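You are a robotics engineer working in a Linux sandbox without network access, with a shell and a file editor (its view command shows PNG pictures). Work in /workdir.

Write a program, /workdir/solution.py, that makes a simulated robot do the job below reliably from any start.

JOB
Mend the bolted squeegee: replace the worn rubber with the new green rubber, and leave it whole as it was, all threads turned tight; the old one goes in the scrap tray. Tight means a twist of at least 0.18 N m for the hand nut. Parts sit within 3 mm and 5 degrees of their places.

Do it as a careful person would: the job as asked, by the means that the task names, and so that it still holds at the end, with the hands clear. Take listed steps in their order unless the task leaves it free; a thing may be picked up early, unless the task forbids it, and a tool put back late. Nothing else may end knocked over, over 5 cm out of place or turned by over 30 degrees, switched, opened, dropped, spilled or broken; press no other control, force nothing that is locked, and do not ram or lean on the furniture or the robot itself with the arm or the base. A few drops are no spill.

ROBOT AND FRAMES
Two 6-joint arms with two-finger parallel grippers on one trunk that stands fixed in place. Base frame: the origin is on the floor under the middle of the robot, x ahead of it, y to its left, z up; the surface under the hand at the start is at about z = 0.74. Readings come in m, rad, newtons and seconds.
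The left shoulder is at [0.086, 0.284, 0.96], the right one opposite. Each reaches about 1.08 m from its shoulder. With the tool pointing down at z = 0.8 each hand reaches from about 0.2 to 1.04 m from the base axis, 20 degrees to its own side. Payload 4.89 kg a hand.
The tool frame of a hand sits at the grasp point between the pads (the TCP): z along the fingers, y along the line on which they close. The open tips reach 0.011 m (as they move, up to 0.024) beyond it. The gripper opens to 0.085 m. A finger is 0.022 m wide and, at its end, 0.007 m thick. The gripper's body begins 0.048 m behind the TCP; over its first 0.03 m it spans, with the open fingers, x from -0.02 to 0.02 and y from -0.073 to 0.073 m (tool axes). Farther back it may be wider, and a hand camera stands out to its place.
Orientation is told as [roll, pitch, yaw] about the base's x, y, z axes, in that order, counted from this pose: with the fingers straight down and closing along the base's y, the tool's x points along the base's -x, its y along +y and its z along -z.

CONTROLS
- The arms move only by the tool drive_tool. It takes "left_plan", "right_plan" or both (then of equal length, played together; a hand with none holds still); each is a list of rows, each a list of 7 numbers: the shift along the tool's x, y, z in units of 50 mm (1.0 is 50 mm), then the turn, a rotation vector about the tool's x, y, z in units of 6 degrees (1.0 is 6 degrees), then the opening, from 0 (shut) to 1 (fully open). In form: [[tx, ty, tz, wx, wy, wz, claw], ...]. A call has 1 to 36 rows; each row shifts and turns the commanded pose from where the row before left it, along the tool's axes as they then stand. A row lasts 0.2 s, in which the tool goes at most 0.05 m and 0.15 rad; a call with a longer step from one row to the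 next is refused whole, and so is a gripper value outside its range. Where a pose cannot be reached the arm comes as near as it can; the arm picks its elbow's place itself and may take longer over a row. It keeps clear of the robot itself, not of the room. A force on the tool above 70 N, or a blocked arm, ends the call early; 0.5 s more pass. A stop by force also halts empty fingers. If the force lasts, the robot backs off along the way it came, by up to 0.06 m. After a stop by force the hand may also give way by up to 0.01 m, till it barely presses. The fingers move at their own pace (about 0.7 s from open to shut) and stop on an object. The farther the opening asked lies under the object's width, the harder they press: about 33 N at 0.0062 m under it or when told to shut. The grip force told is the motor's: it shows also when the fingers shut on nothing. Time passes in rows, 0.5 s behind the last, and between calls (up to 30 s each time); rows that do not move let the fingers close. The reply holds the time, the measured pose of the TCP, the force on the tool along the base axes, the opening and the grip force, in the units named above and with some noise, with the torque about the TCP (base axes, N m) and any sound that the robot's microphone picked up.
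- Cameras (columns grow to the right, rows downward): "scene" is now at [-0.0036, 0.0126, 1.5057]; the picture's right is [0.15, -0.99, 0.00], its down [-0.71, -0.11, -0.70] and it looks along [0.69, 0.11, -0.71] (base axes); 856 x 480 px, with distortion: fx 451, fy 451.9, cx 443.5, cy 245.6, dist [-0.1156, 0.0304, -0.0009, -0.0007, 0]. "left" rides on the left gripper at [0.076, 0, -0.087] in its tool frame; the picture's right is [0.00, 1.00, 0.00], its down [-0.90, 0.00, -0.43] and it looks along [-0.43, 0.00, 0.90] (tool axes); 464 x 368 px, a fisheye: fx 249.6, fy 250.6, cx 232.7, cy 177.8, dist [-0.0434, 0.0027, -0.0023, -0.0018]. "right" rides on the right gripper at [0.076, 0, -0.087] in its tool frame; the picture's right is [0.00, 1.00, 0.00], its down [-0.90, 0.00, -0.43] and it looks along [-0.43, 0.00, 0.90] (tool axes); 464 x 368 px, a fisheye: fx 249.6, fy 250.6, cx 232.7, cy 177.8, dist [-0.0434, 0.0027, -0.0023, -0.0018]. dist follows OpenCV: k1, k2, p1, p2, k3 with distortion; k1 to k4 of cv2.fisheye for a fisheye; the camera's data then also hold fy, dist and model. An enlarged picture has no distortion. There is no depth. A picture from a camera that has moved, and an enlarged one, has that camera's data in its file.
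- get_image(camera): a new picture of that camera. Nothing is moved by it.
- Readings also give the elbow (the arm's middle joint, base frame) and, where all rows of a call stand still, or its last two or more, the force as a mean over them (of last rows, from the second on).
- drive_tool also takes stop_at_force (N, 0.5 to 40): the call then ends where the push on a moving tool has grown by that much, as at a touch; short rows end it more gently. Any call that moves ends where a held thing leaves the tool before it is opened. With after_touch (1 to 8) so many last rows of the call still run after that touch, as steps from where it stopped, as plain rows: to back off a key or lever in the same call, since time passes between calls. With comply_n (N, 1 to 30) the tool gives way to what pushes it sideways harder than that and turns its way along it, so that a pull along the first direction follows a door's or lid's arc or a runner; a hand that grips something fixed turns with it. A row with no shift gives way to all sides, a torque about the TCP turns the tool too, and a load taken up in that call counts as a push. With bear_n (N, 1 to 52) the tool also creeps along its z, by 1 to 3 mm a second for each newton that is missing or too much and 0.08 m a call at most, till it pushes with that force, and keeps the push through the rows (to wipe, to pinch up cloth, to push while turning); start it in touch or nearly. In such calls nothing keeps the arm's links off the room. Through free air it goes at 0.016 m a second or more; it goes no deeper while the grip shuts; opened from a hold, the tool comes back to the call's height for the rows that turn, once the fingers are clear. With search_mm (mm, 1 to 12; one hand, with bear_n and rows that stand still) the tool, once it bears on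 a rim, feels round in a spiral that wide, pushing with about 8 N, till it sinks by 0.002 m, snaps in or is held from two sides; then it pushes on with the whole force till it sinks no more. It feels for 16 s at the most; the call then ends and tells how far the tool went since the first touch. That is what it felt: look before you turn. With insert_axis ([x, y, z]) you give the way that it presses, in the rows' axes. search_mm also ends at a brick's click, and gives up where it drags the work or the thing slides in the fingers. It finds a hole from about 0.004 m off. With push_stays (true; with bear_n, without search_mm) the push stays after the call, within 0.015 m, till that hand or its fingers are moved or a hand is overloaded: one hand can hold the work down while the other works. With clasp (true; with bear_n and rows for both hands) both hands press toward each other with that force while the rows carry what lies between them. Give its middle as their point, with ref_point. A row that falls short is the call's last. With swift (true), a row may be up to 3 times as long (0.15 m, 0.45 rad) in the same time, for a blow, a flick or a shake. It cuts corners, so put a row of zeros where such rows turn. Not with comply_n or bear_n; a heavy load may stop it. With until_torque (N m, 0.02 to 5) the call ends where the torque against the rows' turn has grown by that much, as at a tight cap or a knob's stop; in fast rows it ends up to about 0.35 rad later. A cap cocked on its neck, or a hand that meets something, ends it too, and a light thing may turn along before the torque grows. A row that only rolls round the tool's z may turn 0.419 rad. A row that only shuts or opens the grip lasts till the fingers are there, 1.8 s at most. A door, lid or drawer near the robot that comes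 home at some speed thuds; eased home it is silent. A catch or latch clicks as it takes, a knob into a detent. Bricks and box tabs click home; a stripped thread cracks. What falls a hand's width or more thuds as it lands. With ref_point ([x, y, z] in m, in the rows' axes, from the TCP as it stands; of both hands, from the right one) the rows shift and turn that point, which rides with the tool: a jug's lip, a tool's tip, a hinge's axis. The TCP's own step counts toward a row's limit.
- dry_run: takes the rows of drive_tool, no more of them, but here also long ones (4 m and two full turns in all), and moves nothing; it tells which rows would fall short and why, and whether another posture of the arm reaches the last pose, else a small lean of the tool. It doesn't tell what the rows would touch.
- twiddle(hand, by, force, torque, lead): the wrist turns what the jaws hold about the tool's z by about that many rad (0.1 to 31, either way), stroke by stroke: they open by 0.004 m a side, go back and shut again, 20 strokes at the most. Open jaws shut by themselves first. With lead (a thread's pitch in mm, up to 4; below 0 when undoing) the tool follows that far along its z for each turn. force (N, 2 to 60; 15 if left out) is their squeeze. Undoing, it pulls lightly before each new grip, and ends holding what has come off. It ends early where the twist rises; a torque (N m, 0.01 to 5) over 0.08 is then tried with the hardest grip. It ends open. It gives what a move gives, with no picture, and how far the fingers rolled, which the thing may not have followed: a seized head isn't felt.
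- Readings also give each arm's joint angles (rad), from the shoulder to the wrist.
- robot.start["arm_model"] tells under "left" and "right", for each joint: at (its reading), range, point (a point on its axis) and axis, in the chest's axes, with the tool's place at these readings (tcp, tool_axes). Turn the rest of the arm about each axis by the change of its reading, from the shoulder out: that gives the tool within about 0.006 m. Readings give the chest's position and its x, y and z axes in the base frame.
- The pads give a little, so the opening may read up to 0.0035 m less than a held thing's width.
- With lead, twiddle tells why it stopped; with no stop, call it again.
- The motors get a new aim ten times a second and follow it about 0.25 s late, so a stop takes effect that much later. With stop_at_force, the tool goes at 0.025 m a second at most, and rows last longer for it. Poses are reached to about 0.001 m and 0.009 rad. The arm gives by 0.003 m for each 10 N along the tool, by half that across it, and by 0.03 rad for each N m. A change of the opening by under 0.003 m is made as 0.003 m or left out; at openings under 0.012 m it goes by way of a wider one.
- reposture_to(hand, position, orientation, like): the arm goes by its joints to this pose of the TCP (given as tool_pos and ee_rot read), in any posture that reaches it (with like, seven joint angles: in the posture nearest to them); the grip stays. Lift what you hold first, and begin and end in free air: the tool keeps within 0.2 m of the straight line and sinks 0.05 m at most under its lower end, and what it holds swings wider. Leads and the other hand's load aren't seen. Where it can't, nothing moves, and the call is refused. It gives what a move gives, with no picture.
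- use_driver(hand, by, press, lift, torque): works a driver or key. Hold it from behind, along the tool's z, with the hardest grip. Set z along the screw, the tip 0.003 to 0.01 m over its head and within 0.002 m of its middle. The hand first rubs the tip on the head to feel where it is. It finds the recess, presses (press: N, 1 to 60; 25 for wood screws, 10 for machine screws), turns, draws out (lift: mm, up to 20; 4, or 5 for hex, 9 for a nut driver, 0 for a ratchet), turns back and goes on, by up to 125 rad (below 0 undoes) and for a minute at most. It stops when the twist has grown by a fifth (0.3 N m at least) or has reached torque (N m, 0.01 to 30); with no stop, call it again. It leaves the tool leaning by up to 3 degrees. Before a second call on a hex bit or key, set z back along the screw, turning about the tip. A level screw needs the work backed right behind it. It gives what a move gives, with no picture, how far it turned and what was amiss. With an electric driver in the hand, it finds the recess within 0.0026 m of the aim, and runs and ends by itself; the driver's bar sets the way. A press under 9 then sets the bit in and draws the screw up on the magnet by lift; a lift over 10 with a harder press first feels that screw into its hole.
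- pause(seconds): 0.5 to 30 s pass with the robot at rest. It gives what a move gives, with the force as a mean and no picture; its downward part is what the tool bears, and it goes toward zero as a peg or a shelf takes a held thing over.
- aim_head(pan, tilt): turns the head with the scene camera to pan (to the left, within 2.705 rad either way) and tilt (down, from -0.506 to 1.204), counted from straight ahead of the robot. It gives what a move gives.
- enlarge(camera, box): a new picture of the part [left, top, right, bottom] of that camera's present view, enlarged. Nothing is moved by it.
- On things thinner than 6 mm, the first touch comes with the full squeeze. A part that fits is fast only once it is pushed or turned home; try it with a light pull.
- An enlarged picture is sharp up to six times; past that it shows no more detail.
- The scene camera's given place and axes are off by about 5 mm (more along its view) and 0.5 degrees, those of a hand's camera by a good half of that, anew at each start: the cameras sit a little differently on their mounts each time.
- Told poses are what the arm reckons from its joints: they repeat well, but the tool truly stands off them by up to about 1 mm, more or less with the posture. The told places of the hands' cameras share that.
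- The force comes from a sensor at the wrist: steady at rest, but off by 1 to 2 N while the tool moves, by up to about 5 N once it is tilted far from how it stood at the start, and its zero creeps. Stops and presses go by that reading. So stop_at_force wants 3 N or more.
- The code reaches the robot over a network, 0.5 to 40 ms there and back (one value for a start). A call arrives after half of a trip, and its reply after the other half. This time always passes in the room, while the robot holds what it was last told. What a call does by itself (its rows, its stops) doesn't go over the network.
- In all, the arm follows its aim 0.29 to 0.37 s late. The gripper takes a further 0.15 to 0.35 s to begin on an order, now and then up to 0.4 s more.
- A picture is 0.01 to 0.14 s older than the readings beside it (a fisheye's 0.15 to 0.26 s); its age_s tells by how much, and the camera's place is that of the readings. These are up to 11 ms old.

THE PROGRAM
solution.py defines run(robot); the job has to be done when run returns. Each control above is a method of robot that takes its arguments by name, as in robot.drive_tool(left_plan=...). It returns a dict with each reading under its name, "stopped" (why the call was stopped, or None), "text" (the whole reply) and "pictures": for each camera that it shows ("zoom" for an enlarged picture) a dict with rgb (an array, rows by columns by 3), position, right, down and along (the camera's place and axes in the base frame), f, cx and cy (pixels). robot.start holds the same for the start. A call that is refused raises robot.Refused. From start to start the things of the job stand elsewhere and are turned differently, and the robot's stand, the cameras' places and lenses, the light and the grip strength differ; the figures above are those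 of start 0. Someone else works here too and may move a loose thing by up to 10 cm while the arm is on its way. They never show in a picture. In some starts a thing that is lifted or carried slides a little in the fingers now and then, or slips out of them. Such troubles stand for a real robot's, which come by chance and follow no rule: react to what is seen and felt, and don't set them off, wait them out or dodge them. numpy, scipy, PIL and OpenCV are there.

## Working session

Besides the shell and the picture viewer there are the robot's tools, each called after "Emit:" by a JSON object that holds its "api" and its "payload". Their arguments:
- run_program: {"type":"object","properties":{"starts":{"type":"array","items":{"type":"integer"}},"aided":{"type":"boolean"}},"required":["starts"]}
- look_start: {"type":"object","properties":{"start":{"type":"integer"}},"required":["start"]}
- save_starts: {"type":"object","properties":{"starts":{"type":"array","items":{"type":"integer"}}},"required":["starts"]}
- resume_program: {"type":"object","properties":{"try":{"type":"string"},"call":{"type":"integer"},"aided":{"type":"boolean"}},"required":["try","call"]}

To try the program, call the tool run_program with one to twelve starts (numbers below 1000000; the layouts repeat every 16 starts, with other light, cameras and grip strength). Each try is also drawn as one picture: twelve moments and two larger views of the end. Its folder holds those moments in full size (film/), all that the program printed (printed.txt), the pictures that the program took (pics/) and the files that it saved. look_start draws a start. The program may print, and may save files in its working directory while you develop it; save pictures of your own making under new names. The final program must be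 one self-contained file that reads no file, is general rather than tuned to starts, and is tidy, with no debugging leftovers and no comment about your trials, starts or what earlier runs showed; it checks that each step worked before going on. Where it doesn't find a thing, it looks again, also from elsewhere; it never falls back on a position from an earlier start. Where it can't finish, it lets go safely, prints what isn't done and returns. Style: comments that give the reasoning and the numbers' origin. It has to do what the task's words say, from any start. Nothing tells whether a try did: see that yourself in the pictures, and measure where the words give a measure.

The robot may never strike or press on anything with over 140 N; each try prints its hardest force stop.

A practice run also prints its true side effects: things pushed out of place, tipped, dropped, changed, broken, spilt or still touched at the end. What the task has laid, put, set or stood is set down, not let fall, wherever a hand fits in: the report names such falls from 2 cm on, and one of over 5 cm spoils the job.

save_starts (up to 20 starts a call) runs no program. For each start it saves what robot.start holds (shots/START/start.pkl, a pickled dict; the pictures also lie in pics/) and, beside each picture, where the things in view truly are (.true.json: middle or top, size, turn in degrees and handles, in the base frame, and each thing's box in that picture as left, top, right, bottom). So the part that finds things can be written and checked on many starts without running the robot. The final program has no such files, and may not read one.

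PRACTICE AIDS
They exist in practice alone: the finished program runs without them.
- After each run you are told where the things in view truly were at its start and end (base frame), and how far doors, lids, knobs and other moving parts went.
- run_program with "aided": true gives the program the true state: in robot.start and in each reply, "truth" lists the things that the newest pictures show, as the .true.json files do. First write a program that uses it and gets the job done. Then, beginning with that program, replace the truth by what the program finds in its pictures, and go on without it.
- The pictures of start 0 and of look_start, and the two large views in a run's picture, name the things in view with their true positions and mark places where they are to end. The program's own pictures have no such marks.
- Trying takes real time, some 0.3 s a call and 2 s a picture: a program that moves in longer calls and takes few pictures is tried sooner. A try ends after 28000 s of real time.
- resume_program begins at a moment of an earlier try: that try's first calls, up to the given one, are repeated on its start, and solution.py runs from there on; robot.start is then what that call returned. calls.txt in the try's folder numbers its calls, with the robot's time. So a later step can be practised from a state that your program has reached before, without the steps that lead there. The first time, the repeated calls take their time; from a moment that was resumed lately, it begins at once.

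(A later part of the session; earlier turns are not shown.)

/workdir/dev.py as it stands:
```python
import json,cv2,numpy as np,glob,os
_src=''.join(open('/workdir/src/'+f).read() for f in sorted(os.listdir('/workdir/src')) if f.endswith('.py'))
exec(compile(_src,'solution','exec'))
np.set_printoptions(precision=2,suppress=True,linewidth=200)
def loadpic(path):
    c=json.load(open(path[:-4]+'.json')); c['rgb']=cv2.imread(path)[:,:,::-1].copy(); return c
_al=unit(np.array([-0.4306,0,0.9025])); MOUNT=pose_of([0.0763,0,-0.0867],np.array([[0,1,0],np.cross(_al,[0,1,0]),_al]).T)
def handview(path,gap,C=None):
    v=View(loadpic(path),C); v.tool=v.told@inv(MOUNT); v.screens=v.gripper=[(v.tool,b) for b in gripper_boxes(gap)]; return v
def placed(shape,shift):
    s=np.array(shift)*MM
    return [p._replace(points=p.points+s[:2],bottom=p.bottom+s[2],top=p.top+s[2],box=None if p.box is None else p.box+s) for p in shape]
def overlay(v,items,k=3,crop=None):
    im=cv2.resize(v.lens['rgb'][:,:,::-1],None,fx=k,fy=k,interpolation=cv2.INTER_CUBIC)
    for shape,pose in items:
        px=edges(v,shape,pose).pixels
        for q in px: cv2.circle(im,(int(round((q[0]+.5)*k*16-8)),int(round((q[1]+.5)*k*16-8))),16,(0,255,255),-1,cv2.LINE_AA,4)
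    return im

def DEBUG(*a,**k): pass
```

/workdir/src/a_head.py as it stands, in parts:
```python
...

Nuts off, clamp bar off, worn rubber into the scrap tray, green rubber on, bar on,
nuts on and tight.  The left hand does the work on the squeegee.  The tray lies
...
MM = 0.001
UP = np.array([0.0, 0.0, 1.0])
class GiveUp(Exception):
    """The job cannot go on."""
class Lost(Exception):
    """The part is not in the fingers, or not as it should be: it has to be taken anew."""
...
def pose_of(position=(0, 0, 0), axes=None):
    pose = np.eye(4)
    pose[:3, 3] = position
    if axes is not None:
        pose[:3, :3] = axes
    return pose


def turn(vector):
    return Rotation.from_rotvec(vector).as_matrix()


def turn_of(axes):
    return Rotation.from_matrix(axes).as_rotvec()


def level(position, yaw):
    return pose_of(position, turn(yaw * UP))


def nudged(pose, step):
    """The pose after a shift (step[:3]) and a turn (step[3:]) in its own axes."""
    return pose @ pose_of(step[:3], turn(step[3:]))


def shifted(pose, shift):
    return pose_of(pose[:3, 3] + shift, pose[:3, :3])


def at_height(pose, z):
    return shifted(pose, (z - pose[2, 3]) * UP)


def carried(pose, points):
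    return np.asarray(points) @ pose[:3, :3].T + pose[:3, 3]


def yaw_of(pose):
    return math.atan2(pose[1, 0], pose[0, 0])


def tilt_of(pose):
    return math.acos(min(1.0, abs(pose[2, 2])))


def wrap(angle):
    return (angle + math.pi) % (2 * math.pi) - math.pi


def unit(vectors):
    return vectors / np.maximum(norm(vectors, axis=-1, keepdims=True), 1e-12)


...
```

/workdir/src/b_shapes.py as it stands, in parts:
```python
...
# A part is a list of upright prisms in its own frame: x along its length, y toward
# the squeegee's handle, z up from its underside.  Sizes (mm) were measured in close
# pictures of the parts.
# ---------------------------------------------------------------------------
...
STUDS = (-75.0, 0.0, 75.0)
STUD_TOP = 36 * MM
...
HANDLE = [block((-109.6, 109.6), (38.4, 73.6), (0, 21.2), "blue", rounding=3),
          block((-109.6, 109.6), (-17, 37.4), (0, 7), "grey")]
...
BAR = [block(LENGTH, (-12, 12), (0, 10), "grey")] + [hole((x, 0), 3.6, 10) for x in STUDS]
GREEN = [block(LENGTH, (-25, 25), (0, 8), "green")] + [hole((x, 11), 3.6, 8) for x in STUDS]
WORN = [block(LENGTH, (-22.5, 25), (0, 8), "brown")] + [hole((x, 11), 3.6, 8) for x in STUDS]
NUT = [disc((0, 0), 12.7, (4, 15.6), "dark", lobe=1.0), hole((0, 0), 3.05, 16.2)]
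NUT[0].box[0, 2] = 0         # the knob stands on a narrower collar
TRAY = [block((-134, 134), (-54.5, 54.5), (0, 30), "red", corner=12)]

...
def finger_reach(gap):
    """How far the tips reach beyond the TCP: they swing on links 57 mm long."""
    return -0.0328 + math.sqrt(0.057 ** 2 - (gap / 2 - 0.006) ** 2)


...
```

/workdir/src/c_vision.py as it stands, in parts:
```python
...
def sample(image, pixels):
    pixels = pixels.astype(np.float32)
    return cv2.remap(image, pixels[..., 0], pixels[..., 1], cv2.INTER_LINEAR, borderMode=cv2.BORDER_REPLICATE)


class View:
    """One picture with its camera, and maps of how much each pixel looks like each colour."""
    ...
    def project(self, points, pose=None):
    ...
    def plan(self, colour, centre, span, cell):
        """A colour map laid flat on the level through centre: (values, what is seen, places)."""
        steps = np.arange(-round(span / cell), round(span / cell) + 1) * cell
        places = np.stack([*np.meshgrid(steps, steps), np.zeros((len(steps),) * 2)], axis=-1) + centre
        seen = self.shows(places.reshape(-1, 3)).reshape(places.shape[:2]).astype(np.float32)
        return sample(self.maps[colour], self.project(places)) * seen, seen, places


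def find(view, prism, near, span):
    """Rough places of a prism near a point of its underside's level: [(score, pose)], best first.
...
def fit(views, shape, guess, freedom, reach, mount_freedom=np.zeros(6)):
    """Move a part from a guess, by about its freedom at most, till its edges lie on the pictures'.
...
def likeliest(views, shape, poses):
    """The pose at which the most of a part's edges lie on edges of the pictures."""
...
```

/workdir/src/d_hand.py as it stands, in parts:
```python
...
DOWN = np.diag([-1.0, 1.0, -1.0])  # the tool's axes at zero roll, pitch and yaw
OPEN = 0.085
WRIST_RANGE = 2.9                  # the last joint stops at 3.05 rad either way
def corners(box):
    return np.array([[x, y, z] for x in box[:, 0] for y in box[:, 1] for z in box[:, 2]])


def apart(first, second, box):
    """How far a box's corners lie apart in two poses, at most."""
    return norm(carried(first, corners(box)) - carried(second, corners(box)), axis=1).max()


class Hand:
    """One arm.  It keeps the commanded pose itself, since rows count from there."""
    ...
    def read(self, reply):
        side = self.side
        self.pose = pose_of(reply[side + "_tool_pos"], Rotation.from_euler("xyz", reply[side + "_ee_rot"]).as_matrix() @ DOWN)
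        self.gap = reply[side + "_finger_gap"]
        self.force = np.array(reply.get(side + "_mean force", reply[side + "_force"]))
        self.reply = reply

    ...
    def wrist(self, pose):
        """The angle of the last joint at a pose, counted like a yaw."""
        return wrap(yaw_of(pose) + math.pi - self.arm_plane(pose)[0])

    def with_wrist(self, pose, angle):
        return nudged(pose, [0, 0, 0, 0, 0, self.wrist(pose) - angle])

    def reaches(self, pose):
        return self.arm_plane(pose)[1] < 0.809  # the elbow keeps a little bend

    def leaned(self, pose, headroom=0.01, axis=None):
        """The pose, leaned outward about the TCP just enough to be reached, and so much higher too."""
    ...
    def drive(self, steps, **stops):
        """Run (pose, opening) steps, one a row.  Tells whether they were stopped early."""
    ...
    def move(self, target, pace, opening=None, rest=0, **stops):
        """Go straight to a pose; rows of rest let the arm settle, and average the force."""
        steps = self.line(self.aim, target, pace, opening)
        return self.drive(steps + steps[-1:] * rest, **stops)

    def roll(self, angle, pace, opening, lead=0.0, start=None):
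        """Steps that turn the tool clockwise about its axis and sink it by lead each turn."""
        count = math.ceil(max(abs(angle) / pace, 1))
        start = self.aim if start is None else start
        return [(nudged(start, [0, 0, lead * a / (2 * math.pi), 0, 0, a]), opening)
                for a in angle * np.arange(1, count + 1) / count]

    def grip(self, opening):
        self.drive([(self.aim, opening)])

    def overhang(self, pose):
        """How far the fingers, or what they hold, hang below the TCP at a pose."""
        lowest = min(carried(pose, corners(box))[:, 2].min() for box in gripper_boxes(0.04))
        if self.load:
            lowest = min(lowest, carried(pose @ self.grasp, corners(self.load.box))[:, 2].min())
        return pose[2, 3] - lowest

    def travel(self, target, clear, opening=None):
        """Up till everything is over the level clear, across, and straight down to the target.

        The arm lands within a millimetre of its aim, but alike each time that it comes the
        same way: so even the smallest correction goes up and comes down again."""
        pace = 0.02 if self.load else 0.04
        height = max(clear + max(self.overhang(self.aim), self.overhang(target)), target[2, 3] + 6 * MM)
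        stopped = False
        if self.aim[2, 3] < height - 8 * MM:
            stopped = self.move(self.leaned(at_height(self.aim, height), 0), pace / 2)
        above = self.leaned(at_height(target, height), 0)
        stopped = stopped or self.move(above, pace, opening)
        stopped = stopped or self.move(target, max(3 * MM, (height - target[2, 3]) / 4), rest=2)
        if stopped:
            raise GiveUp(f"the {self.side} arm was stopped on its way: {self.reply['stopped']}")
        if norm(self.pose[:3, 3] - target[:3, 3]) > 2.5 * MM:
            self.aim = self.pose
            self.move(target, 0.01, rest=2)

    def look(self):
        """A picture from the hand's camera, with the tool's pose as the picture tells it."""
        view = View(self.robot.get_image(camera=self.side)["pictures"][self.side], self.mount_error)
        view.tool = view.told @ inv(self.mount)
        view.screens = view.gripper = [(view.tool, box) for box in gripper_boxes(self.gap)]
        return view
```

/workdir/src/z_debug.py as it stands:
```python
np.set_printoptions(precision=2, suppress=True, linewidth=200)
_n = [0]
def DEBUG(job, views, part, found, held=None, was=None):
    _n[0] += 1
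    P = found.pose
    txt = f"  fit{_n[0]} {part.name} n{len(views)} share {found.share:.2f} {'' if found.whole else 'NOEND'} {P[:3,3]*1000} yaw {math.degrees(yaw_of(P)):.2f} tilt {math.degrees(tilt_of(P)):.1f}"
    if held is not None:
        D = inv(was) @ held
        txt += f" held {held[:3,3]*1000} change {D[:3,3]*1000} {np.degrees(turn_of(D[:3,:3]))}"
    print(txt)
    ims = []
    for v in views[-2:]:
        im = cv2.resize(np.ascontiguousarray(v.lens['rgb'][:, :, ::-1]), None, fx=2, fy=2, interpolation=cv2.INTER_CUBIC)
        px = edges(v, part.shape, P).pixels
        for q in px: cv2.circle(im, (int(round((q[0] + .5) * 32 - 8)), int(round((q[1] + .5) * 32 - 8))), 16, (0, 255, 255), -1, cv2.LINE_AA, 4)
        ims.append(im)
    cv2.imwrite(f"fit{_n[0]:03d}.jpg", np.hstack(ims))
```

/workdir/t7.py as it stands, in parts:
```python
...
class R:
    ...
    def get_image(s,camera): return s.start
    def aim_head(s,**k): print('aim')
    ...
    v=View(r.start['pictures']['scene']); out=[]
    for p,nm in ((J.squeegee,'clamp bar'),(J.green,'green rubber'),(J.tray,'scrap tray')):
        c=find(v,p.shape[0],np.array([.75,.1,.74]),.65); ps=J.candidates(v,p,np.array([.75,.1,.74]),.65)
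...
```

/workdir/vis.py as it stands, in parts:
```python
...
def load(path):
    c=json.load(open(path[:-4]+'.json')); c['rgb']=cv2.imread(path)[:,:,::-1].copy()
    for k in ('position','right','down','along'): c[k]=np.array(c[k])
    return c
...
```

```bash
cd /workdir && sed -i 's/TRAY = \[block((-134, 134), (-54.5, 54.5), (0, 30), "red", corner=12)\]/TRAY = [block((-133, 133), (-54, 54), (0, 30), "red", corner=12)]/' src/b_shapes.py && cat > src/e_job.py <<'EOF'
# ---------------------------------------------------------------------------
# The job
# ---------------------------------------------------------------------------

PITCH = 1 * MM       # of the M6 studs
NUT_OPENING = 0.036  # 5 mm of room on either side of a nut
HALF_TURN = level([0, 0, 0], math.pi)

# How far a fit may move a part: along its x, y, z, and about them.
LYING = np.array([0.01, 0.01, 0, 0, 0, 0.1])
LOOSE = np.array([0.02, 0.02, 0.02, 0.25, 0.25, 0.2])
HELD_STRIP = np.array([0.005, 0.0007, 0.004, 0.005, 0.08, 0.01])
HELD_NUT = np.array([0.003, 0.003, 0.0003, 0, 0, 0.1])
MOUNT = np.array([0.004] * 3 + [0.008] * 3)


class Part:
    def __init__(self, name, shape, seat=(0, 0, 0)):
        self.name, self.shape, self.box = name, shape, shape[0].box
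        self.size = self.box[1] - self.box[0]
        self.seat = pose_of(np.multiply(seat, MM))  # its place on the squeegee
        self.pose = None
        self.is_nut = shape is NUT


def lobe_turns(pose):
    """A nut's pose at all its turns: the lobes repeat every 72 degrees."""
    return [pose @ level([0, 0, 0], angle) for angle in np.radians(range(-36, 36, 8))]


def squared(grasp):
    """A strip's pose in the tool frame as the flat pads force it: centred, and parallel to them."""
    along, across = unit(grasp[:3, 0] * [1, 0, 1]), np.array([0, np.sign(grasp[1, 1]), 0])
    return pose_of(grasp[:3, 3] * [1, 0, 1], np.column_stack([along, across, np.cross(along, across)]))


class Job:
    def __init__(self, robot):
        self.robot = robot
        self.left, self.right = Hand(robot, "left"), Hand(robot, "right")
        self.table = 0.74  # as the task gives it, until it is felt
        self.squeegee, self.tray = Part("squeegee", HANDLE), Part("scrap tray", TRAY)
        self.worn, self.green = Part("worn rubber", WORN, (0, -11, 7)), Part("green rubber", GREEN, (0, -11, 7))
        self.bar = Part("clamp bar", BAR, (0, 0, 15))
        self.nuts = [Part(f"hand nut {n + 1}", NUT, (x, 0, 25)) for n, x in enumerate(STUDS)]
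        self.parts = [self.squeegee, self.tray, self.worn, self.green, self.bar, *self.nuts]
        self.stack = [self.worn, self.bar, *self.nuts]  # what sits on the studs
        self.bare = self.places = None                  # map of the bare table

    @property
    def clear(self):
        """A level 5 mm over the highest thing that is passed: a nut on its stud."""
        return self.table + 46 * MM

    def note(self, part, pose):
        part.pose = pose
        if part is self.squeegee:
            for rider in self.stack:
                rider.pose = pose @ rider.seat

    # -- finding things -----------------------------------------------------

    def park(self, hand):
        """Out to the side, where the hand hides nothing from the head camera."""
        hand.travel(pose_of([0.52, 0.52 * hand.sign, self.table + 0.25], DOWN), self.clear)

    def candidates(self, view, part, near, span):
        """Rough poses of a part in a view, best first."""
        view.screens = view.gripper
        poses = [pose for _, pose in find(view, part.shape[0], near, span)]
        if part.is_nut:
            others = [nut.pose[:2, 3] for nut in self.nuts if nut is not part]
            poses = [pose for pose in poses if min(norm(others - pose[:2, 3], axis=1)) > 0.015]
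        if part is self.squeegee:
            # The blue grip looks the same from both sides; the plate lies where the wood is covered.
            plate = np.array([[x, y, 7] for x in range(-100, 101, 10) for y in (-10, 0, 10, 20)]) * MM
            about_grip = level(2 * part.box.mean(axis=0) * [1, 1, 0], math.pi)
            poses = [min((pose, pose @ about_grip),
                         key=lambda p: sample(view.maps["wood"], view.project(carried(p, plate))[None]).mean())
                     for pose in poses]
        elif part.pose is not None:
            poses = [max((pose, pose @ HALF_TURN), key=lambda p: p[:3, 0] @ part.pose[:3, 0]) for pose in poses]
        return poses

    def survey(self, parts, near, span, choice=0):
        """Find parts with the head camera, turning the head for those that it does not see."""
        pan, tilt = self.robot.start["head pan, tilt"]
        missing = list(parts)
        for aside in (0, 0.35, -0.35):
            if aside or self.bare is not None:
                self.robot.aim_head(pan=pan + aside, tilt=tilt)
            view = View(self.robot.get_image(camera="scene")["pictures"]["scene"])
            if self.bare is None:
                wood, _, self.places = view.plan("wood", near, span, 0.01)
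                self.bare = cv2.medianBlur((wood > 0.5).astype(np.uint8), 3)
            for part in list(missing):
                poses = self.candidates(view, part, near, span)
                if poses:
                    self.note(part, poses[choice % len(poses)])
                    missing.remove(part)
            if not missing:
                return
        raise GiveUp("cannot find the " + " or the ".join(part.name for part in missing))

    def measure(self, views, part, guess, freedom, reach=14.0, mount_freedom=np.zeros(6)):
        """Fit a part to views, leaving out what the other parts hide."""
        known = part.pose
        if part is self.squeegee:
            self.note(part, guess)
        for view in views:
            view.screens = view.gripper + [(other.pose, other.box) for other in self.parts
                                           if other is not part and other is not self.tray and other.pose is not None]
        self.note(part, known)
        found = fit(views, part.shape, guess, freedom, reach, mount_freedom)
        if part.is_nut:
            found = fit(views, part.shape, likeliest(views, part.shape, lobe_turns(found.pose)), freedom, 5.0)
        DEBUG(self, views, part, found)
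        return found

    def recognise(self, hand, views, part, freedom, reach=14.0):
        """Measure a part where it is thought to be, or else wherever the last view shows it."""
        def guesses():
            yield part.pose
            for height in (0, 0.025) if freedom[2] else (0,):
                yield from self.candidates(views[-1], part, at_height(part.pose, self.table + height)[:3, 3], 0.16)[:3]
        for guess in guesses():
            found = self.measure(views, part, guess, freedom, reach, MOUNT * (hand.mount_error is None))
            if found.share > 0.6 and found.whole:
                self.note(part, found.pose)
                return True
        return False

    def search(self, hand, part, attempt, last_seen):
        """A part is not where it was: look from higher up, from the other side, and with the head."""
        print(f"Looking for the {part.name}.")
        near = np.array([*last_seen[:2, 3], self.table])
        if attempt >= 2:
            if not hand.load:
                self.park(hand)
            return self.survey([part], near, 0.25, attempt - 2)
        above = pose_of(near + (0.1 if hand.load else 0.18) * UP, DOWN)
        hand.travel(hand.leaned(hand.with_wrist(above, -1.2 * attempt)), self.clear)
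        poses = self.candidates(hand.look(), part, near, 0.2)
        if poses:
            self.note(part, poses[0])

    def sight(self, hand, part, vantage, opening=None):
        """Measure a part that lies level, from the tool pose vantage(), until it is where it was thought."""
        misses, last_seen = 0, part.pose
        for _ in range(8):
            before = part.pose
            hand.travel(vantage(), self.clear, opening)
            view = hand.look()
            if hand.load:
                hand.load.pose = view.tool @ hand.grasp
            if not self.recognise(hand, [view], part, LYING):
                self.search(hand, part, misses, last_seen)
                misses += 1
            elif apart(before, part.pose, part.box) < 0.012:
                return view
        raise GiveUp(f"cannot make out the {part.name}")

    def over(self, hand, pose, height, spin=0.0, then=None):
        """The tool pose at a height over a part, closing across it: of the two ways round, the
        one that leaves the wrist more room, there and where the part is to go then."""
        grips = [pose_of([0, 0, height], turn((spin + half) * UP) @ DOWN) for half in (0, math.pi)]
        places = [pose] if then is None else [pose, then]
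        return pose @ min(grips, key=lambda grip: max(abs(hand.wrist(place @ grip)) for place in places)
                          + 0.2 * abs(hand.wrist(pose @ grip) - hand.wrist(hand.aim)))

    def inspect(self, hand, part, then=None):
        """Measure a loose part's whole pose, however it lies, from across it and from along it."""
        misses, last_seen = 0, part.pose
        for _ in range(8):
            flat, views = level(part.pose[:3, 3], yaw_of(part.pose)), []
            for height, spin in ((0.1, math.pi / 2), (0.075, 0)):
                hand.travel(hand.leaned(self.over(hand, flat, height, spin, None if spin else then)), self.clear, OPEN)
                views.append(hand.look())
            if not self.recognise(hand, views, part, LOOSE, 14.0 if part.is_nut else 30.0):
                self.search(hand, part, misses, last_seen)
                misses += 1
                continue
            if part is self.green:  # its holes tell which way round it lies
                part.pose = likeliest(views, part.shape, [part.pose, part.pose @ HALF_TURN])
            # The tilt is measured to about a millimetre over the part's width.
            if tilt_of(part.pose) < 2 * MM / part.size[1]:
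                part.pose = level(part.pose[:3, 3], yaw_of(part.pose))
            if apart(flat, level([*part.pose[:2, 3], flat[2, 3]], yaw_of(part.pose)), part.box) < 0.04:
                return views
        raise GiveUp(f"cannot make out the {part.name}")

    def feel_table(self):
        """Touch the bare table with shut fingers: all heights count from there."""
        hand = self.left
        spot = self.free_spot(self.nuts[0], self.squeegee.pose[:3, 3], [hand])
        hand.travel(pose_of(spot[:3, 3] + 0.055 * UP, DOWN), self.clear, 0.0)
        if not hand.move(at_height(hand.aim, self.table - 0.005), 1.7 * MM, stop_at_force=3):
            raise GiveUp("cannot feel the table")
        self.table = hand.pose[2, 3] - finger_reach(0)
        LOG("table", self.table, hand.force)
        for part in (self.squeegee, self.tray):
            self.note(part, at_height(part.pose, self.table))

    def calibrate(self, hand, part):
        """Learn how the camera really sits on the hand (it is told to about 3 mm only).

        Seen with the wrist turned four ways, a part that lies still agrees with itself
        only for the right mounting."""
        for _ in range(3):
            self.sight(hand, part, lambda: hand.leaned(self.over(hand, part.pose, 0.12)), OPEN)
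            middle, views, mounts = carried(part.pose, part.box.mean(axis=0) * [0, 0.5, 0]), [], []
            first = (hand.wrist(hand.aim) + 0.9 * math.pi) % (math.pi / 2) - 0.9 * math.pi
            for quarter in range(4):
                for height, aside in ((0.105, 0.02), (0.075, -0.02))[::1 if quarter % 2 else -1]:
                    tool = hand.with_wrist(pose_of(middle + height * UP, DOWN), min(first + quarter * math.pi / 2, WRIST_RANGE))
                    hand.move(hand.leaned(nudged(tool, [0, aside, 0, 0, 0, 0])), 0.03, rest=3)
                    views.append(hand.look())
                    mounts.append(inv(hand.pose) @ views[-1].told)
            found = self.measure(views, part, part.pose, LYING, 20.0, MOUNT)
            if found.share > 0.7:
                hand.mount_error = found.mount if hand.mount_error is None else hand.mount_error @ found.mount
                hand.mount = pose_of(np.mean(mounts, axis=0)[:3, 3], Rotation.from_matrix(np.array(mounts)[:, :3, :3]).mean().as_matrix())
                LOG("mount", hand.mount[:3, 3] * 1000, hand.mount_error[:3, 3] * 1000, np.degrees(turn_of(hand.mount_error[:3, :3])))
                return self.note(part, found.pose)
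        raise GiveUp(f"the {hand.side} camera's pictures do not agree")

    def free_spot(self, part, near, hands):
        """The bare place nearest to a point where a part can lie, lengthwise along y, with room for the fingers."""
        free = self.bare.copy()
        for other in self.parts:
            if other is not part and other.pose is not None:
                grow = [0.03, 0.055, 0] if other is self.green and other not in self.stack else [0.012, 0.012, 0]
                for prism in other.shape:
                    if prism.box is not None:
                        outline = carried(other.pose, corners(prism.box + np.outer([-1, 1], grow)))
                        cells = np.round((outline - self.places[0, 0])[:, :2] / 0.01).astype(np.int32)
                        cv2.fillConvexPoly(free, cv2.convexHull(cells), 0)
        room = [int((part.size[0] + 0.06) / 0.02) * 2 + 1, int((part.size[1] + 0.08) / 0.02) * 2 + 1]
        spots = self.places[cv2.erode(free, np.ones(room), borderValue=0) > 0]
        for spot in spots[np.argsort(norm(spots - near, axis=1))]:
            if spot[0] < self.squeegee.pose[0, 3] + 0.03 and all(hand.reaches(pose_of(spot + [0.03, 0, 0.15], DOWN)) for hand in hands):
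                return level([*spot[:2], self.table], -math.pi / 2)
        raise GiveUp(f"no room on the table for the {part.name}")

    # -- taking and setting down ----------------------------------------------

    def tcp_height(self, part):
        """The TCP's height over a part's underside when the tips hold it just clear of what it lies on."""
        return finger_reach(part.size[1]) + (3.5 if part.is_nut else 1.5) * MM

    def over_stud(self, nut, height):
        """The tool over a stud, turned so that the camera has the blue grip in full view beneath it."""
        hand = self.left
        tool = self.squeegee.pose @ nut.seat @ pose_of([0, 0, height], turn(-math.pi / 2 * UP) @ DOWN)
        return hand.with_wrist(tool, np.clip(hand.wrist(tool), -WRIST_RANGE, WRIST_RANGE))

    def locate(self, hand, part, then=None):
        if part in self.stack:
            self.sight(hand, self.squeegee, lambda: hand.leaned(self.over(hand, part.pose, 0.075)), part.size[1] + 0.012)
        else:
            self.inspect(hand, part, then)

    def pick(self, hand, part, then=None):
        """Take a part that has just been measured by its sides, and lift it clear."""
        height, opening = self.tcp_height(part), part.size[1] + 0.012
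        if part.is_nut:
            tool = hand.with_wrist(pose_of(part.pose[:3, 3] + height * UP, DOWN), hand.wrist(hand.aim))
        else:
            tool = self.over(hand, part.pose, height, then=then)
        tool = hand.leaned(tool, 0.04)
        start = nudged(tool, [0, 0, -0.035, 0, 0, 0])
        if norm(start[:2, 3] - hand.aim[:2, 3]) > 0.01 or abs(hand.wrist(start) - hand.wrist(hand.aim)) > 0.2:
            hand.travel(start, self.clear, opening)
        else:
            hand.move(start, 0.01, opening, rest=2)
        hand.move(tool, 4 * MM, stop_at_force=5)
        if norm(hand.pose[:3, 3] - tool[:3, 3]) > 4 * MM:
            raise Lost(f"the fingers met something beside the {part.name}")
        hand.grip(0.0)
        if abs(hand.gap - part.size[1] + 1 * MM) > 4 * MM:
            raise Lost(f"the fingers did not close on the {part.name}")
        self.hold(hand, part)
        self.lift(hand)
        self.check_grasp(hand, hand.look())

    def hold(self, hand, part):
        """Note that the fingers have shut on a part, which centres it between them."""
        grasp = inv(hand.pose) @ part.pose
        hand.load, hand.grasp = part, shifted(grasp, [0, -grasp[1, 3], 0]) if part.is_nut else squared(grasp)
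        if part in self.stack:
            self.stack.remove(part)

    def lift(self, hand):
        """Slowly and straight up, so that the part comes off the studs without catching."""
        hand.move(at_height(hand.aim, max(hand.aim[2, 3], self.clear + hand.overhang(hand.aim))), 3 * MM, rest=2)

    def check_grasp(self, hand, view):
        """Measure how the held part sits in the fingers now.  Tells whether that was clear."""
        part = hand.load
        part.pose = view.tool @ hand.grasp
        view.screens = view.gripper
        if part.is_nut:
            rough = fit([view], part.shape, part.pose, HELD_NUT, 8.0).pose
            found = fit([view], part.shape, likeliest([view], part.shape, lobe_turns(rough)), HELD_NUT, 4.0)
        else:
            # A held strip's ends are out of the picture.  Its sides give its height and tilt, but only
            # its holes tell how far along it is held: try that in steps smaller than a hole's radius.
            sides = fit([view], part.shape[:1], view.tool @ squared(hand.grasp), HELD_STRIP, 12.0).pose
            fits = [fit([view], part.shape, sides @ pose_of([x * MM, 0, 0]), HELD_STRIP, 3.0) for x in range(-14, 15, 2)]
            best = likeliest([view], part.shape, [found.pose for found in fits])
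            found = next(found for found in fits if found.pose is best)
        DEBUG(self, [view], part, found, held=inv(view.tool) @ found.pose, was=hand.grasp)
        if found.share > 0.5:
            part.pose, hand.grasp = found.pose, inv(view.tool) @ found.pose
        return found.share > 0.5

    def let_go(self, hand):
        """Open round the part, and draw the fingers straight back from it."""
        part, hand.load = hand.load, None
        if part:
            part.pose = hand.pose @ hand.grasp
        hand.grip(min(OPEN, (part.size[1] if part else hand.gap) + 0.01))
        hand.move(nudged(hand.aim, [0, 0, -0.03, 0, 0, 0]), 6 * MM)

    def set_down(self, hand, floor):
        """Lower the held part until it touches, and let go if that is at the level expected."""
        drop = hand.aim[2, 3] - hand.overhang(hand.aim) - floor
        if drop > 0.015 and hand.move(shifted(hand.aim, (0.012 - drop) * UP), 5 * MM, stop_at_force=3):
            return False
        hand.move(at_height(hand.aim, floor + hand.overhang(hand.aim) - 8 * MM), 1.5 * MM, stop_at_force=3)
        self.let_go(hand)
        return True

    def put_aside(self, hand, near=None, hands=None):
        """Lay the held part on the bare table."""
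        part = hand.load
        self.lift(hand)
        for _ in range(3):
            spot = self.free_spot(part, (hand.pose[:3, 3] if near is None else near) * [1, 1, 0] + self.table * UP, hands or [hand])
            if part.is_nut:
                spot = level(spot[:3, 3], yaw_of(hand.aim @ hand.grasp))
            else:
                spot = min((spot, spot @ HALF_TURN), key=lambda p: abs(hand.wrist(p @ inv(hand.grasp)) - hand.wrist(hand.aim)))
            hand.travel(at_height(spot, self.clear - 6 * MM) @ inv(hand.grasp), self.clear)
            if self.set_down(hand, self.table):
                part.pose = level([*part.pose[:2, 3], self.table], yaw_of(part.pose))
                return
            self.bare[norm(self.places - spot[:3, 3], axis=-1) < 0.06] = 0
        raise GiveUp(f"no room on the table for the {part.name}")

    def recover(self, hand, trouble):
        """After a mishap: note where the part fell, open the fingers and lift them off."""
        print(f"Once more: {trouble}.")
        LOG("LOST", trouble, hand.reply["clock"], hand.pose[:3, 3], hand.reply["stopped"])
        if hand.load:
            fallen = hand.pose @ hand.grasp
            hand.load.pose, hand.load = level([*fallen[:2, 3], self.table], yaw_of(fallen)), None
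        elif hand.gap > 6 * MM:
            hand.grip(min(OPEN, hand.gap + 0.01))
        hand.move(shifted(hand.aim, 0.03 * UP), 0.01)

    def bring(self, hand, part, put, arrived=None, then=None):
        """Take a part and put() it somewhere, till arrived() says so; if it is lost, find it and begin again."""
        for _ in range(10):
            try:
                if hand.load is not part:
                    self.locate(hand, part, then)
                    if arrived and arrived():
                        return
                    self.pick(hand, part, then)
                put()
                if not arrived:
                    return
            except Lost as trouble:
                self.recover(hand, trouble)
        raise GiveUp(f"cannot get the {part.name} to its place")

    # -- onto the studs -------------------------------------------------------

    def line_up(self, part):
        """Measure the held part and the squeegee in one picture, which cancels most of the camera's
        errors.  Gives the reading of the tool's pose with the part's holes right on the studs' tops."""
        hand = self.left

        def tool_at(height):
            place = self.squeegee.pose @ at_height(part.seat, height)
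            if part.is_nut:
                place = level(place[:3, 3], yaw_of(self.over_stud(part, 0) @ hand.grasp))
            return place @ inv(hand.grasp)

        for _ in range(3):
            view = self.sight(hand, self.squeegee, lambda: tool_at(STUD_TOP + 0.012))
            if not self.check_grasp(hand, view) or tilt_of(hand.grasp) > 0.15:
                self.put_aside(hand)
                raise Lost(f"the {part.name} has shifted in the fingers")
            if apart(view.tool @ hand.grasp, tool_at(STUD_TOP + 0.012) @ hand.grasp, part.box) < 3 * MM:
                break
        return hand.pose @ inv(view.tool) @ tool_at(STUD_TOP)

    def lower_onto_studs(self, part, depth):
        """Lower the held part till its underside is so far under the studs' tops.  Gives the tool's
        height at which it would touch them.

        The holes are 1.2 mm wider than the studs, about one step of the arm's joints.  A part that
        sits on the studs is lifted and tried again, on a spiral out to 2 mm."""
        hand = self.left
        for attempt in range(18):
            if attempt % 6 == 0:
                goal = self.line_up(part)
            radius, angle = 0.5 * MM * math.sqrt(max(0, attempt - 1)), 2.4 * attempt  # the golden angle spreads them evenly
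            hand.home_in(shifted(goal, [radius * math.cos(angle), radius * math.sin(angle), 3 * MM]), part.size[0] / 3)
            hand.move(shifted(hand.aim, (goal[2, 3] - depth - hand.pose[2, 3]) * UP), 1.2 * MM, stop_at_force=3.5)
            LOG("  sunk", attempt, round((goal[2, 3] - hand.pose[2, 3]) * 1000, 1), (hand.pose[:2, 3] - goal[:2, 3]) @ self.squeegee.pose[:2, :2] * 1000,
                round(math.degrees(wrap(yaw_of(hand.pose) - yaw_of(goal))), 2), hand.force, bool(hand.reply["stopped"]))
            if goal[2, 3] - hand.pose[2, 3] > 3.5 * MM:
                return goal[2, 3]
            hand.move(at_height(hand.aim, goal[2, 3] + (0.012 if attempt % 6 == 5 else 3 * MM)), 3 * MM)
        self.put_aside(hand)
        raise Lost(f"the {part.name} does not go onto the studs")

    def fit_strip(self, part):
        """Put the rubber or the bar onto the studs, and see that it lies flat in its place."""
        hand = self.left

        def put():
            on_top = self.lower_onto_studs(part, 7 * MM)
            hand.move(at_height(hand.aim, on_top - STUD_TOP + part.seat[2, 3] - 4 * MM), 2 * MM, stop_at_force=5)
            LOG("  seated", (on_top - hand.pose[2, 3]) * 1000, hand.force, bool(hand.reply["stopped"]))
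            self.let_go(hand)

        def seated():
            if norm(part.pose[:2, 3] - self.squeegee.pose[:2, 3]) > 0.04:
                return False
            self.sight(hand, self.squeegee, lambda: self.over(hand, self.squeegee.pose @ part.seat, 0.075))
            seat = self.squeegee.pose @ part.seat
            ways = [part.pose] if part is self.green else [part.pose, part.pose @ HALF_TURN]
            LOG("  off seat", min(apart(pose, seat, part.box) for pose in ways) * 1000)
            return min(apart(pose, seat, part.box) for pose in ways) < 3 * MM

        self.bring(hand, part, put, seated, self.squeegee.pose)
        self.stack.append(part)
        self.note(self.squeegee, self.squeegee.pose)

    # -- the nuts -------------------------------------------------------------

    def regrip(self, nut, raised, wrist):
        """Open, turn the wrist back, centre on the stud anew and shut.  Gives the force with open fingers."""
        hand = self.left
        hand.load = None
        back = hand.roll(hand.wrist(hand.aim) - wrist, 0.41, NUT_OPENING)
        hand.drive([(hand.aim, NUT_OPENING)] + back + back[-1:] * 3)
        idle = hand.force
        view = hand.look()
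        found = self.measure([view], self.squeegee, self.squeegee.pose, LYING)
        if found.share > 0.6:
            self.note(self.squeegee, found.pose)
        miss = carried(self.squeegee.pose @ nut.seat, (raised + self.tcp_height(nut)) * UP) - view.tool[:3, 3]
        LOG("  regrip", np.round(miss * 1000, 1), round(math.degrees(yaw_of(self.squeegee.pose)), 1), idle)
        steps = [(shifted(hand.aim, miss), NUT_OPENING)] if norm(miss) > 1.2 * MM else []
        hand.drive(steps + [(steps[0][0] if steps else hand.aim, 0.0)] * 2)
        if abs(hand.gap - nut.size[1] + 1.5 * MM) > 4 * MM:
            raise Lost(f"the fingers did not close on {nut.name}")
        return idle

    def pressed_turn(self, angle, pace, press, **stops):
        """Turn the held nut while pushing the squeegee onto the table, so that it does not turn along."""
        hand = self.left
        down = nudged(hand.aim, [0, 0, press, 0, 0, 0])
        hand.drive([(down, 0.0)] * 2)
        before = hand.wrist(hand.pose)
        stopped = hand.drive(hand.roll(angle, pace, 0.0, PITCH), **stops)
        LOG("  turn", round(before - hand.wrist(hand.pose), 2), hand.force, hand.reply["left_torque"], (hand.reply["stopped"] or "")[:70])
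        return stopped, (before - hand.wrist(hand.pose)) / (2 * math.pi)

    def straddle(self, nut):
        """Lower the open fingers round a nut on its stud."""
        hand = self.left
        self.sight(hand, self.squeegee, lambda: self.over_stud(nut, 0.055), 0.045)
        tool = hand.with_wrist(self.over_stud(nut, self.tcp_height(nut)), hand.wrist(hand.aim))
        hand.move(shifted(tool, 0.022 * UP), 0.01, NUT_OPENING)
        if hand.move(tool, 4 * MM, stop_at_force=5):
            raise Lost(f"the fingers met something beside {nut.name}")

    def unscrew(self, nut):
        """Turn the nut between the fingers off its stud; ends holding it."""
        hand, turns = self.left, 0.0
        while turns < 14:
            idle = self.regrip(nut, min(turns, 6) * PITCH, -WRIST_RANGE)
            if turns == 0:
                turns -= self.pressed_turn(-1.2, 0.15, 4.5 * MM)[1]
                hand.drive([(nudged(hand.aim, [0, 0, -4.5 * MM, 0, 0, 0]), 0.0)])
            angle = WRIST_RANGE - hand.wrist(hand.aim)
            hand.drive(hand.roll(-angle, 0.41, 0.0, PITCH))
            turns += angle / (2 * math.pi)
            # The stud's thread stands 6 mm into the nut.  A nut that still holds lifts
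            # the squeegee with it: about 5 N, against 0.1 N for the nut alone.
            if turns > 5.6:
                rest = hand.aim
                hand.move(shifted(rest, 3 * MM * UP), 3 * MM, rest=4)
                LOG("  pull", turns, hand.force - idle)
                if idle[2] - hand.force[2] < 2:
                    nut.pose = at_height(nut.pose, hand.pose[2, 3] - self.tcp_height(nut))
                    self.hold(hand, nut)
                    return
                hand.move(rest, 3 * MM)
        raise GiveUp(f"{nut.name} does not come off")

    def take_off_nut(self, nut):
        hand = self.left
        for _ in range(4):
            try:
                self.straddle(nut)
                self.unscrew(nut)
                return self.bring(hand, nut, lambda: self.put_aside(hand))
            except Lost as trouble:
                self.recover(hand, trouble)
        raise GiveUp(f"cannot get hold of {nut.name}")

    def tighten(self, nut):
        """Run down the nut between the fingers and turn it tight.  Tells whether it got tight."""
        hand, turns, near = self.left, 0.0, False
        while turns < 10:
            self.regrip(nut, max(0.0, 6 - turns) * PITCH, WRIST_RANGE)
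            if near:
                tight, turned = self.pressed_turn(1.2, 0.03, 5.5 * MM, until_torque=0.3)
                if tight:
                    break
                near = False
            else:
                near, turned = self.pressed_turn(2 * WRIST_RANGE, 0.3 if turns < 5 else 0.17, 3.5 * MM, until_torque=0.12)
            turns += max(turned, 0.1)
        LOG("  turns", turns)
        if turns >= 10:
            return False
        down = nudged(hand.aim, [0, 0, 5 * MM, 0, 0, 0])
        steps = hand.roll(0.1, 0.05, 0.0, start=down)
        hand.drive([(down, 0.0)] * 2 + steps + steps[-1:] * 2)
        LOG("  last", hand.force, hand.reply["left_torque"])
        hand.drive([(nudged(hand.aim, [0, 0, -4 * MM, 0, 0, 0]), NUT_OPENING)])
        return True

    def is_down(self, nut):
        """Whether the picture shows a nut right down on the bar."""
        hand = self.left
        view = self.sight(hand, self.squeegee, lambda: self.over_stud(nut, 0.055), 0.045)
        found = self.measure([view], nut, nut.pose, np.array([0.0003, 0.0003, 0.005, 0, 0, 0.1]))
        LOG("  nut up by", (found.pose[2, 3] - nut.pose[2, 3]) * 1000, found.share)
        return found.share < 0.5 or found.pose[2, 3] - nut.pose[2, 3] < 2 * MM

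    def screw_on(self, nut):
        """Set the held nut on its stud and tighten it; if it does not run down, take it off again."""
        hand = self.left
        self.lower_onto_studs(nut, 8 * MM)
        hand.load = None
        self.stack.append(nut)
        try:
            tight = self.tighten(nut)
        except Lost:
            self.stack.remove(nut)
            raise
        self.let_go(hand)
        if not (tight and self.is_down(nut)):
            self.take_off_nut(nut)
            raise Lost(f"{nut.name} did not take the thread")

    # -- the tray -------------------------------------------------------------

    def scrap_worn_rubber(self):
        """The left hand lays it where both hands reach; the right one takes it on to the tray."""
        left, hand, worn, tray = self.left, self.right, self.worn, self.tray
        between = np.array([self.squeegee.pose[0, 3] - 0.1, self.squeegee.pose[1, 3] - 0.2, 0])
        self.bring(left, worn, lambda: self.put_aside(left, between, [left, hand]))
        self.park(left)
        self.calibrate(hand, worn)

        def above(along=0.0, nearer=0.0):
            place = shifted(tray.pose, -nearer * np.sign(tray.pose[0, 1]) * tray.pose[:3, 1])
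            tool = min((place @ way @ inv(hand.grasp) for way in (np.eye(4), HALF_TURN)),
                       key=lambda p: abs(hand.wrist(p) - hand.wrist(hand.aim)))
            tool = at_height(nudged(tool, [along, 0, 0, 0, 0, 0]), self.clear + 0.02)
            tool = hand.leaned(tool, 0.025, tray.pose[:3, 0])
            return at_height(tool, self.clear - 4 * MM + hand.overhang(tool))

        def put():
            # From beside it the rubber does not hide the tray, and from 50 mm along its end is in view.
            self.sight(hand, tray, lambda: above(0.05, 0.085))
            hand.travel(above(), self.clear)
            if not self.set_down(hand, self.table + 4 * MM):
                self.put_aside(hand)

        def in_tray():
            if norm(worn.pose[:2, 3] - tray.pose[:2, 3]) > 0.12:
                return False
            self.sight(hand, tray, lambda: hand.leaned(nudged(self.over(hand, tray.pose, 0.1), [0.04, 0, 0, 0, 0, 0])))
            outline = carried(inv(tray.pose) @ worn.pose, corners(worn.box))
            LOG("  in tray", np.abs(outline).max(axis=0) * 1000)
            return np.all(np.abs(outline) < tray.box[1] - [0, 0, 8 * MM])

        self.bring(hand, worn, put, in_tray)
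        self.park(hand)

    # -- all of it ------------------------------------------------------------

    def get_ready(self):
        for hand in (self.right, self.left):
            self.park(hand)
        self.survey([self.squeegee, self.green, self.tray], np.array([0.75, 0.1, self.table]), 0.6)
        self.feel_table()
        self.calibrate(self.left, self.squeegee)

    def steps(self):
        left, bar = self.left, self.bar
        return [("look round", self.get_ready),
                *[(f"take off {nut.name}", lambda nut=nut: self.take_off_nut(nut)) for nut in self.nuts],
                ("take off the clamp bar", lambda: self.bring(left, bar, lambda: self.put_aside(left, left.pose[:3, 3] + [-0.1, 0.2, 0]))),
                ("put the worn rubber in the scrap tray", self.scrap_worn_rubber),
                ("put on the green rubber", lambda: self.fit_strip(self.green)),
                ("put on the clamp bar", lambda: self.fit_strip(bar)),
                *[(f"put on and tighten {nut.name}", lambda nut=nut: self.bring(left, nut, lambda: self.screw_on(nut))) for nut in self.nuts],
                ("take the hands away", lambda: self.park(left))]


def run(robot):
    job = Job(robot)
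    steps = job.steps()
    for number, (name, step) in enumerate(steps):
        LOG(f"== {name}", job.left.reply["clock"])
        try:
            step()
        except (GiveUp, Lost, robot.Refused) as trouble:
            print(f"Stopped: {trouble}.")
            print("Not done: " + "; ".join(name for name, _ in steps[number:]) + ".")
            return
    print("The squeegee is mended.")

EOF
python3 - <<'EOF'
def sub(path, old, new):
    s=open(path).read()
    assert s.count(old)==1,(path,old,s.count(old))
    open(path,'w').write(s.replace(old,new))
D='/workdir/src/d_hand.py'
sub(D,'''        """Up till everything is over the level clear, across, and straight down to the target.

        The arm lands within a millimetre of its aim, but alike each time that it comes the
        same way: so even the smallest correction goes up and comes down again."""
''','''        """Up till everything is over the level clear, across, and straight down to the target."""
''')
sub(D,'target[2, 3] + 6 * MM)','target[2, 3])')
sub(D,'''    def look(self):''','''    def home_in(self, target, arm):
        """Bring the reading itself to a pose, as judged so far from the TCP.  The joints move in steps
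        of about 1 mm and 0.4 degrees, so that half a step is as near as they come."""
        aim = target
        for _ in range(4):
            self.move(aim, 3 * MM, rest=1)
            shift, spin = target[:3, 3] - self.pose[:3, 3], wrap(yaw_of(target) - yaw_of(self.pose))
            if norm(shift[:2]) + abs(spin) * arm < 0.5 * MM:
                break
            aim = pose_of(aim[:3, 3] + 0.7 * shift, turn(0.7 * spin * UP) @ aim[:3, :3])

    def look(self):''')
Z='/workdir/src/z_debug.py'
s=open(Z).read().replace("    print(txt)\n","    LOG(txt)\n").replace("_n = [0]\n","_n = [0]\ndef LOG(*a):\n    with open('debug.txt', 'a') as f: print(*a, file=f)\n")
open(Z,'w').write(s)
EOF
echo 'def LOG(*a): pass' >> dev.py
cat > t12.py <<'EOF'
from dev import *
import re,time
def mount_of(run,k=0):
    l=[x for x in open(run+'/printed.txt') if x.startswith('mount')][k]
    n=[float(x) for x in re.findall(r'-?\d+\.?\d*',l)]
    return pose_of(np.array(n[3:6])*MM,turn(np.radians(n[6:9])))
class H: pass
for s in (12,1,2,5):
    run=f'runs/017_start{s}'; C=mount_of(run)
    fs=sorted(glob.glob(run+'/pics/*_left.png'))
    vs=[]
    for f in fs[30:]:
        c=json.load(open(f[:-4]+'.json'))
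        if abs(c['position'][2]-.087-.812)<.004: vs.append(f)
    out=[]
    for f in vs[:4]+vs[-3:]:
        v=handview(f,0.05,C)
        isg=v.maps['green'][100:200,220:250].mean()>.5
        p=Part('x',GREEN if isg else BAR)
        if not isg: v=handview(f,0.024,C)
        h=H(); h.load=p; res=[]
        for sg in ((1,-1) if isg else (1,)):
            h.grasp=pose_of([0.003,0,0.023],np.diag([sg,-sg,-1.])); t=time.time()
            Job.check_grasp(None,h,v); res.append(v.tool@h.grasp)
        P=likeliest([v],p.shape,res); g=inv(v.tool)@P
        print(s,os.path.basename(f),isg,g[:3,3]*1000,np.degrees([g[2,0],g[2,1],g[1,0]]),round(time.time()-t,2))
EOF
python3 t12.py
```

```text
12 217_left.png False [-0.46  0.32 26.44] [-0.41 -0.01  0.23] 0.48
12 233_left.png False [ 3. -0. 23.] [-0.  0. -0.] 0.5
12 311_left.png True [ 3.  0. 23.] [-0.  0. -0.] 0.47
12 329_left.png True [-2.58  0.44 27.47] [-0.51 -0.01 -0.09] 0.46
12 593_left.png True [ 3. -0. 23.] [ 0.  0. -0.] 0.41
12 598_left.png True [ 1.71  0.45 28.2 ] [-0.31 -0.    0.09] 0.49
12 602_left.png True [ 4.27  0.49 28.41] [-0.57 -0.01  0.01] 0.46
1 212_left.png False [ 0.5   0.14 25.56] [ 0.12 -0.   -0.07] 0.4
1 229_left.png False [ 3.  0. 23.] [ 0.  0. -0.] 0.42
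1 309_left.png True [-6.28  0.07 17.19] [-1.66  0.04  0.12] 0.5
1 322_left.png True [-1.79  0.29 25.17] [ 1.22 -0.02  0.06] 0.51
1 388_left.png False [-0.48  0.1  24.7 ] [0.48 0.   0.24] 0.44
1 391_left.png False [-0.5   0.1  24.72] [0.52 0.   0.24] 0.47
1 394_left.png False [-0.52  0.07 24.74] [0.52 0.01 0.26] 0.47
2 214_left.png False [ 0.9  -0.03 25.31] [0.4  0.01 0.18] 0.44
2 230_left.png False [ 3.  0. 23.] [-0.  0. -0.] 0.34
2 321_left.png True [-0.42 -0.03 25.16] [-0.23 -0.03  0.27] 0.33
2 325_left.png True [-0.7  -0.02 25.44] [-0.14 -0.01  0.22] 0.41
2 395_left.png False [ 0.16 -0.01 24.75] [0.22 0.01 0.16] 0.49
2 398_left.png False [ 0.16 -0.02 24.64] [0.1  0.01 0.15] 0.48
2 401_left.png False [ 0.15 -0.01 24.68] [0.18 0.   0.18] 0.48
5 214_left.png False [-0.59  0.11 25.87] [ 0.33 -0.    0.05] 0.49
5 231_left.png False [ 3.  0. 23.] [-0. -0.  0.] 0.49
5 309_left.png True [ 3.  0. 23.] [-0.  0. -0.] 0.47
5 326_left.png True [-4.04  0.19 25.15] [ 1.51 -0.03 -0.07] 0.48
5 381_left.png False [-0.43  0.12 25.14] [ 0.02 -0.01 -0.22] 0.48
5 384_left.png False [-0.43  0.15 25.13] [ 0.01 -0.   -0.22] 0.47
5 387_left.png False [-0.43  0.14 25.11] [ 0.01 -0.01 -0.21] 0.49
```

```bash
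cd /workdir && cat > t13.py <<'EOF'
from dev import *
import re,time
def mount_of(run,k=0):
    l=[x for x in open(run+'/printed.txt') if x.startswith('mount')][k]
    n=[float(x) for x in re.findall(r'-?\d+\.?\d*',l)]
    return pose_of(np.array(n[3:6])*MM,turn(np.radians(n[6:9])))
class H: pass
ims=[]
for s,n in ((12,329),(12,602),(1,322),(5,326),(2,321),(12,598)):
    run=f'runs/017_start{s}'; C=mount_of(run)
    v=handview(f'{run}/pics/{n}_left.png',0.05,C)
    p=Part('x',GREEN); h=H(); h.load=p; res=[]
    for sg in (1,-1):
        h.grasp=pose_of([0.003,0,0.023],np.diag([sg,-sg,-1.]))
        Job.check_grasp(None,h,v); res.append(v.tool@h.grasp)
    P=likeliest([v],p.shape,res); g=inv(v.tool)@P
    print(s,n,g[:3,3]*1000,np.degrees([g[2,0],g[2,1],g[1,0]]))
    ims.append(overlay(v,[(GREEN,P)],3)[:,480:920])
cv2.imwrite('/tmp/m.jpg',cv2.resize(np.hstack(ims),None,fx=.75,fy=.75,interpolation=cv2.INTER_AREA))
EOF
python3 t13.py
```

```text
12 329 [-2.58  0.44 27.47] [-0.51 -0.01 -0.09]
12 602 [ 4.27  0.49 28.41] [-0.57 -0.01  0.01]
1 322 [-1.79  0.29 25.17] [ 1.22 -0.02  0.06]
5 326 [-4.04  0.19 25.15] [ 1.51 -0.03 -0.07]
2 321 [-0.42 -0.03 25.16] [-0.23 -0.03  0.27]
12 598 [ 1.71  0.45 28.2 ] [-0.31 -0.    0.09]
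```

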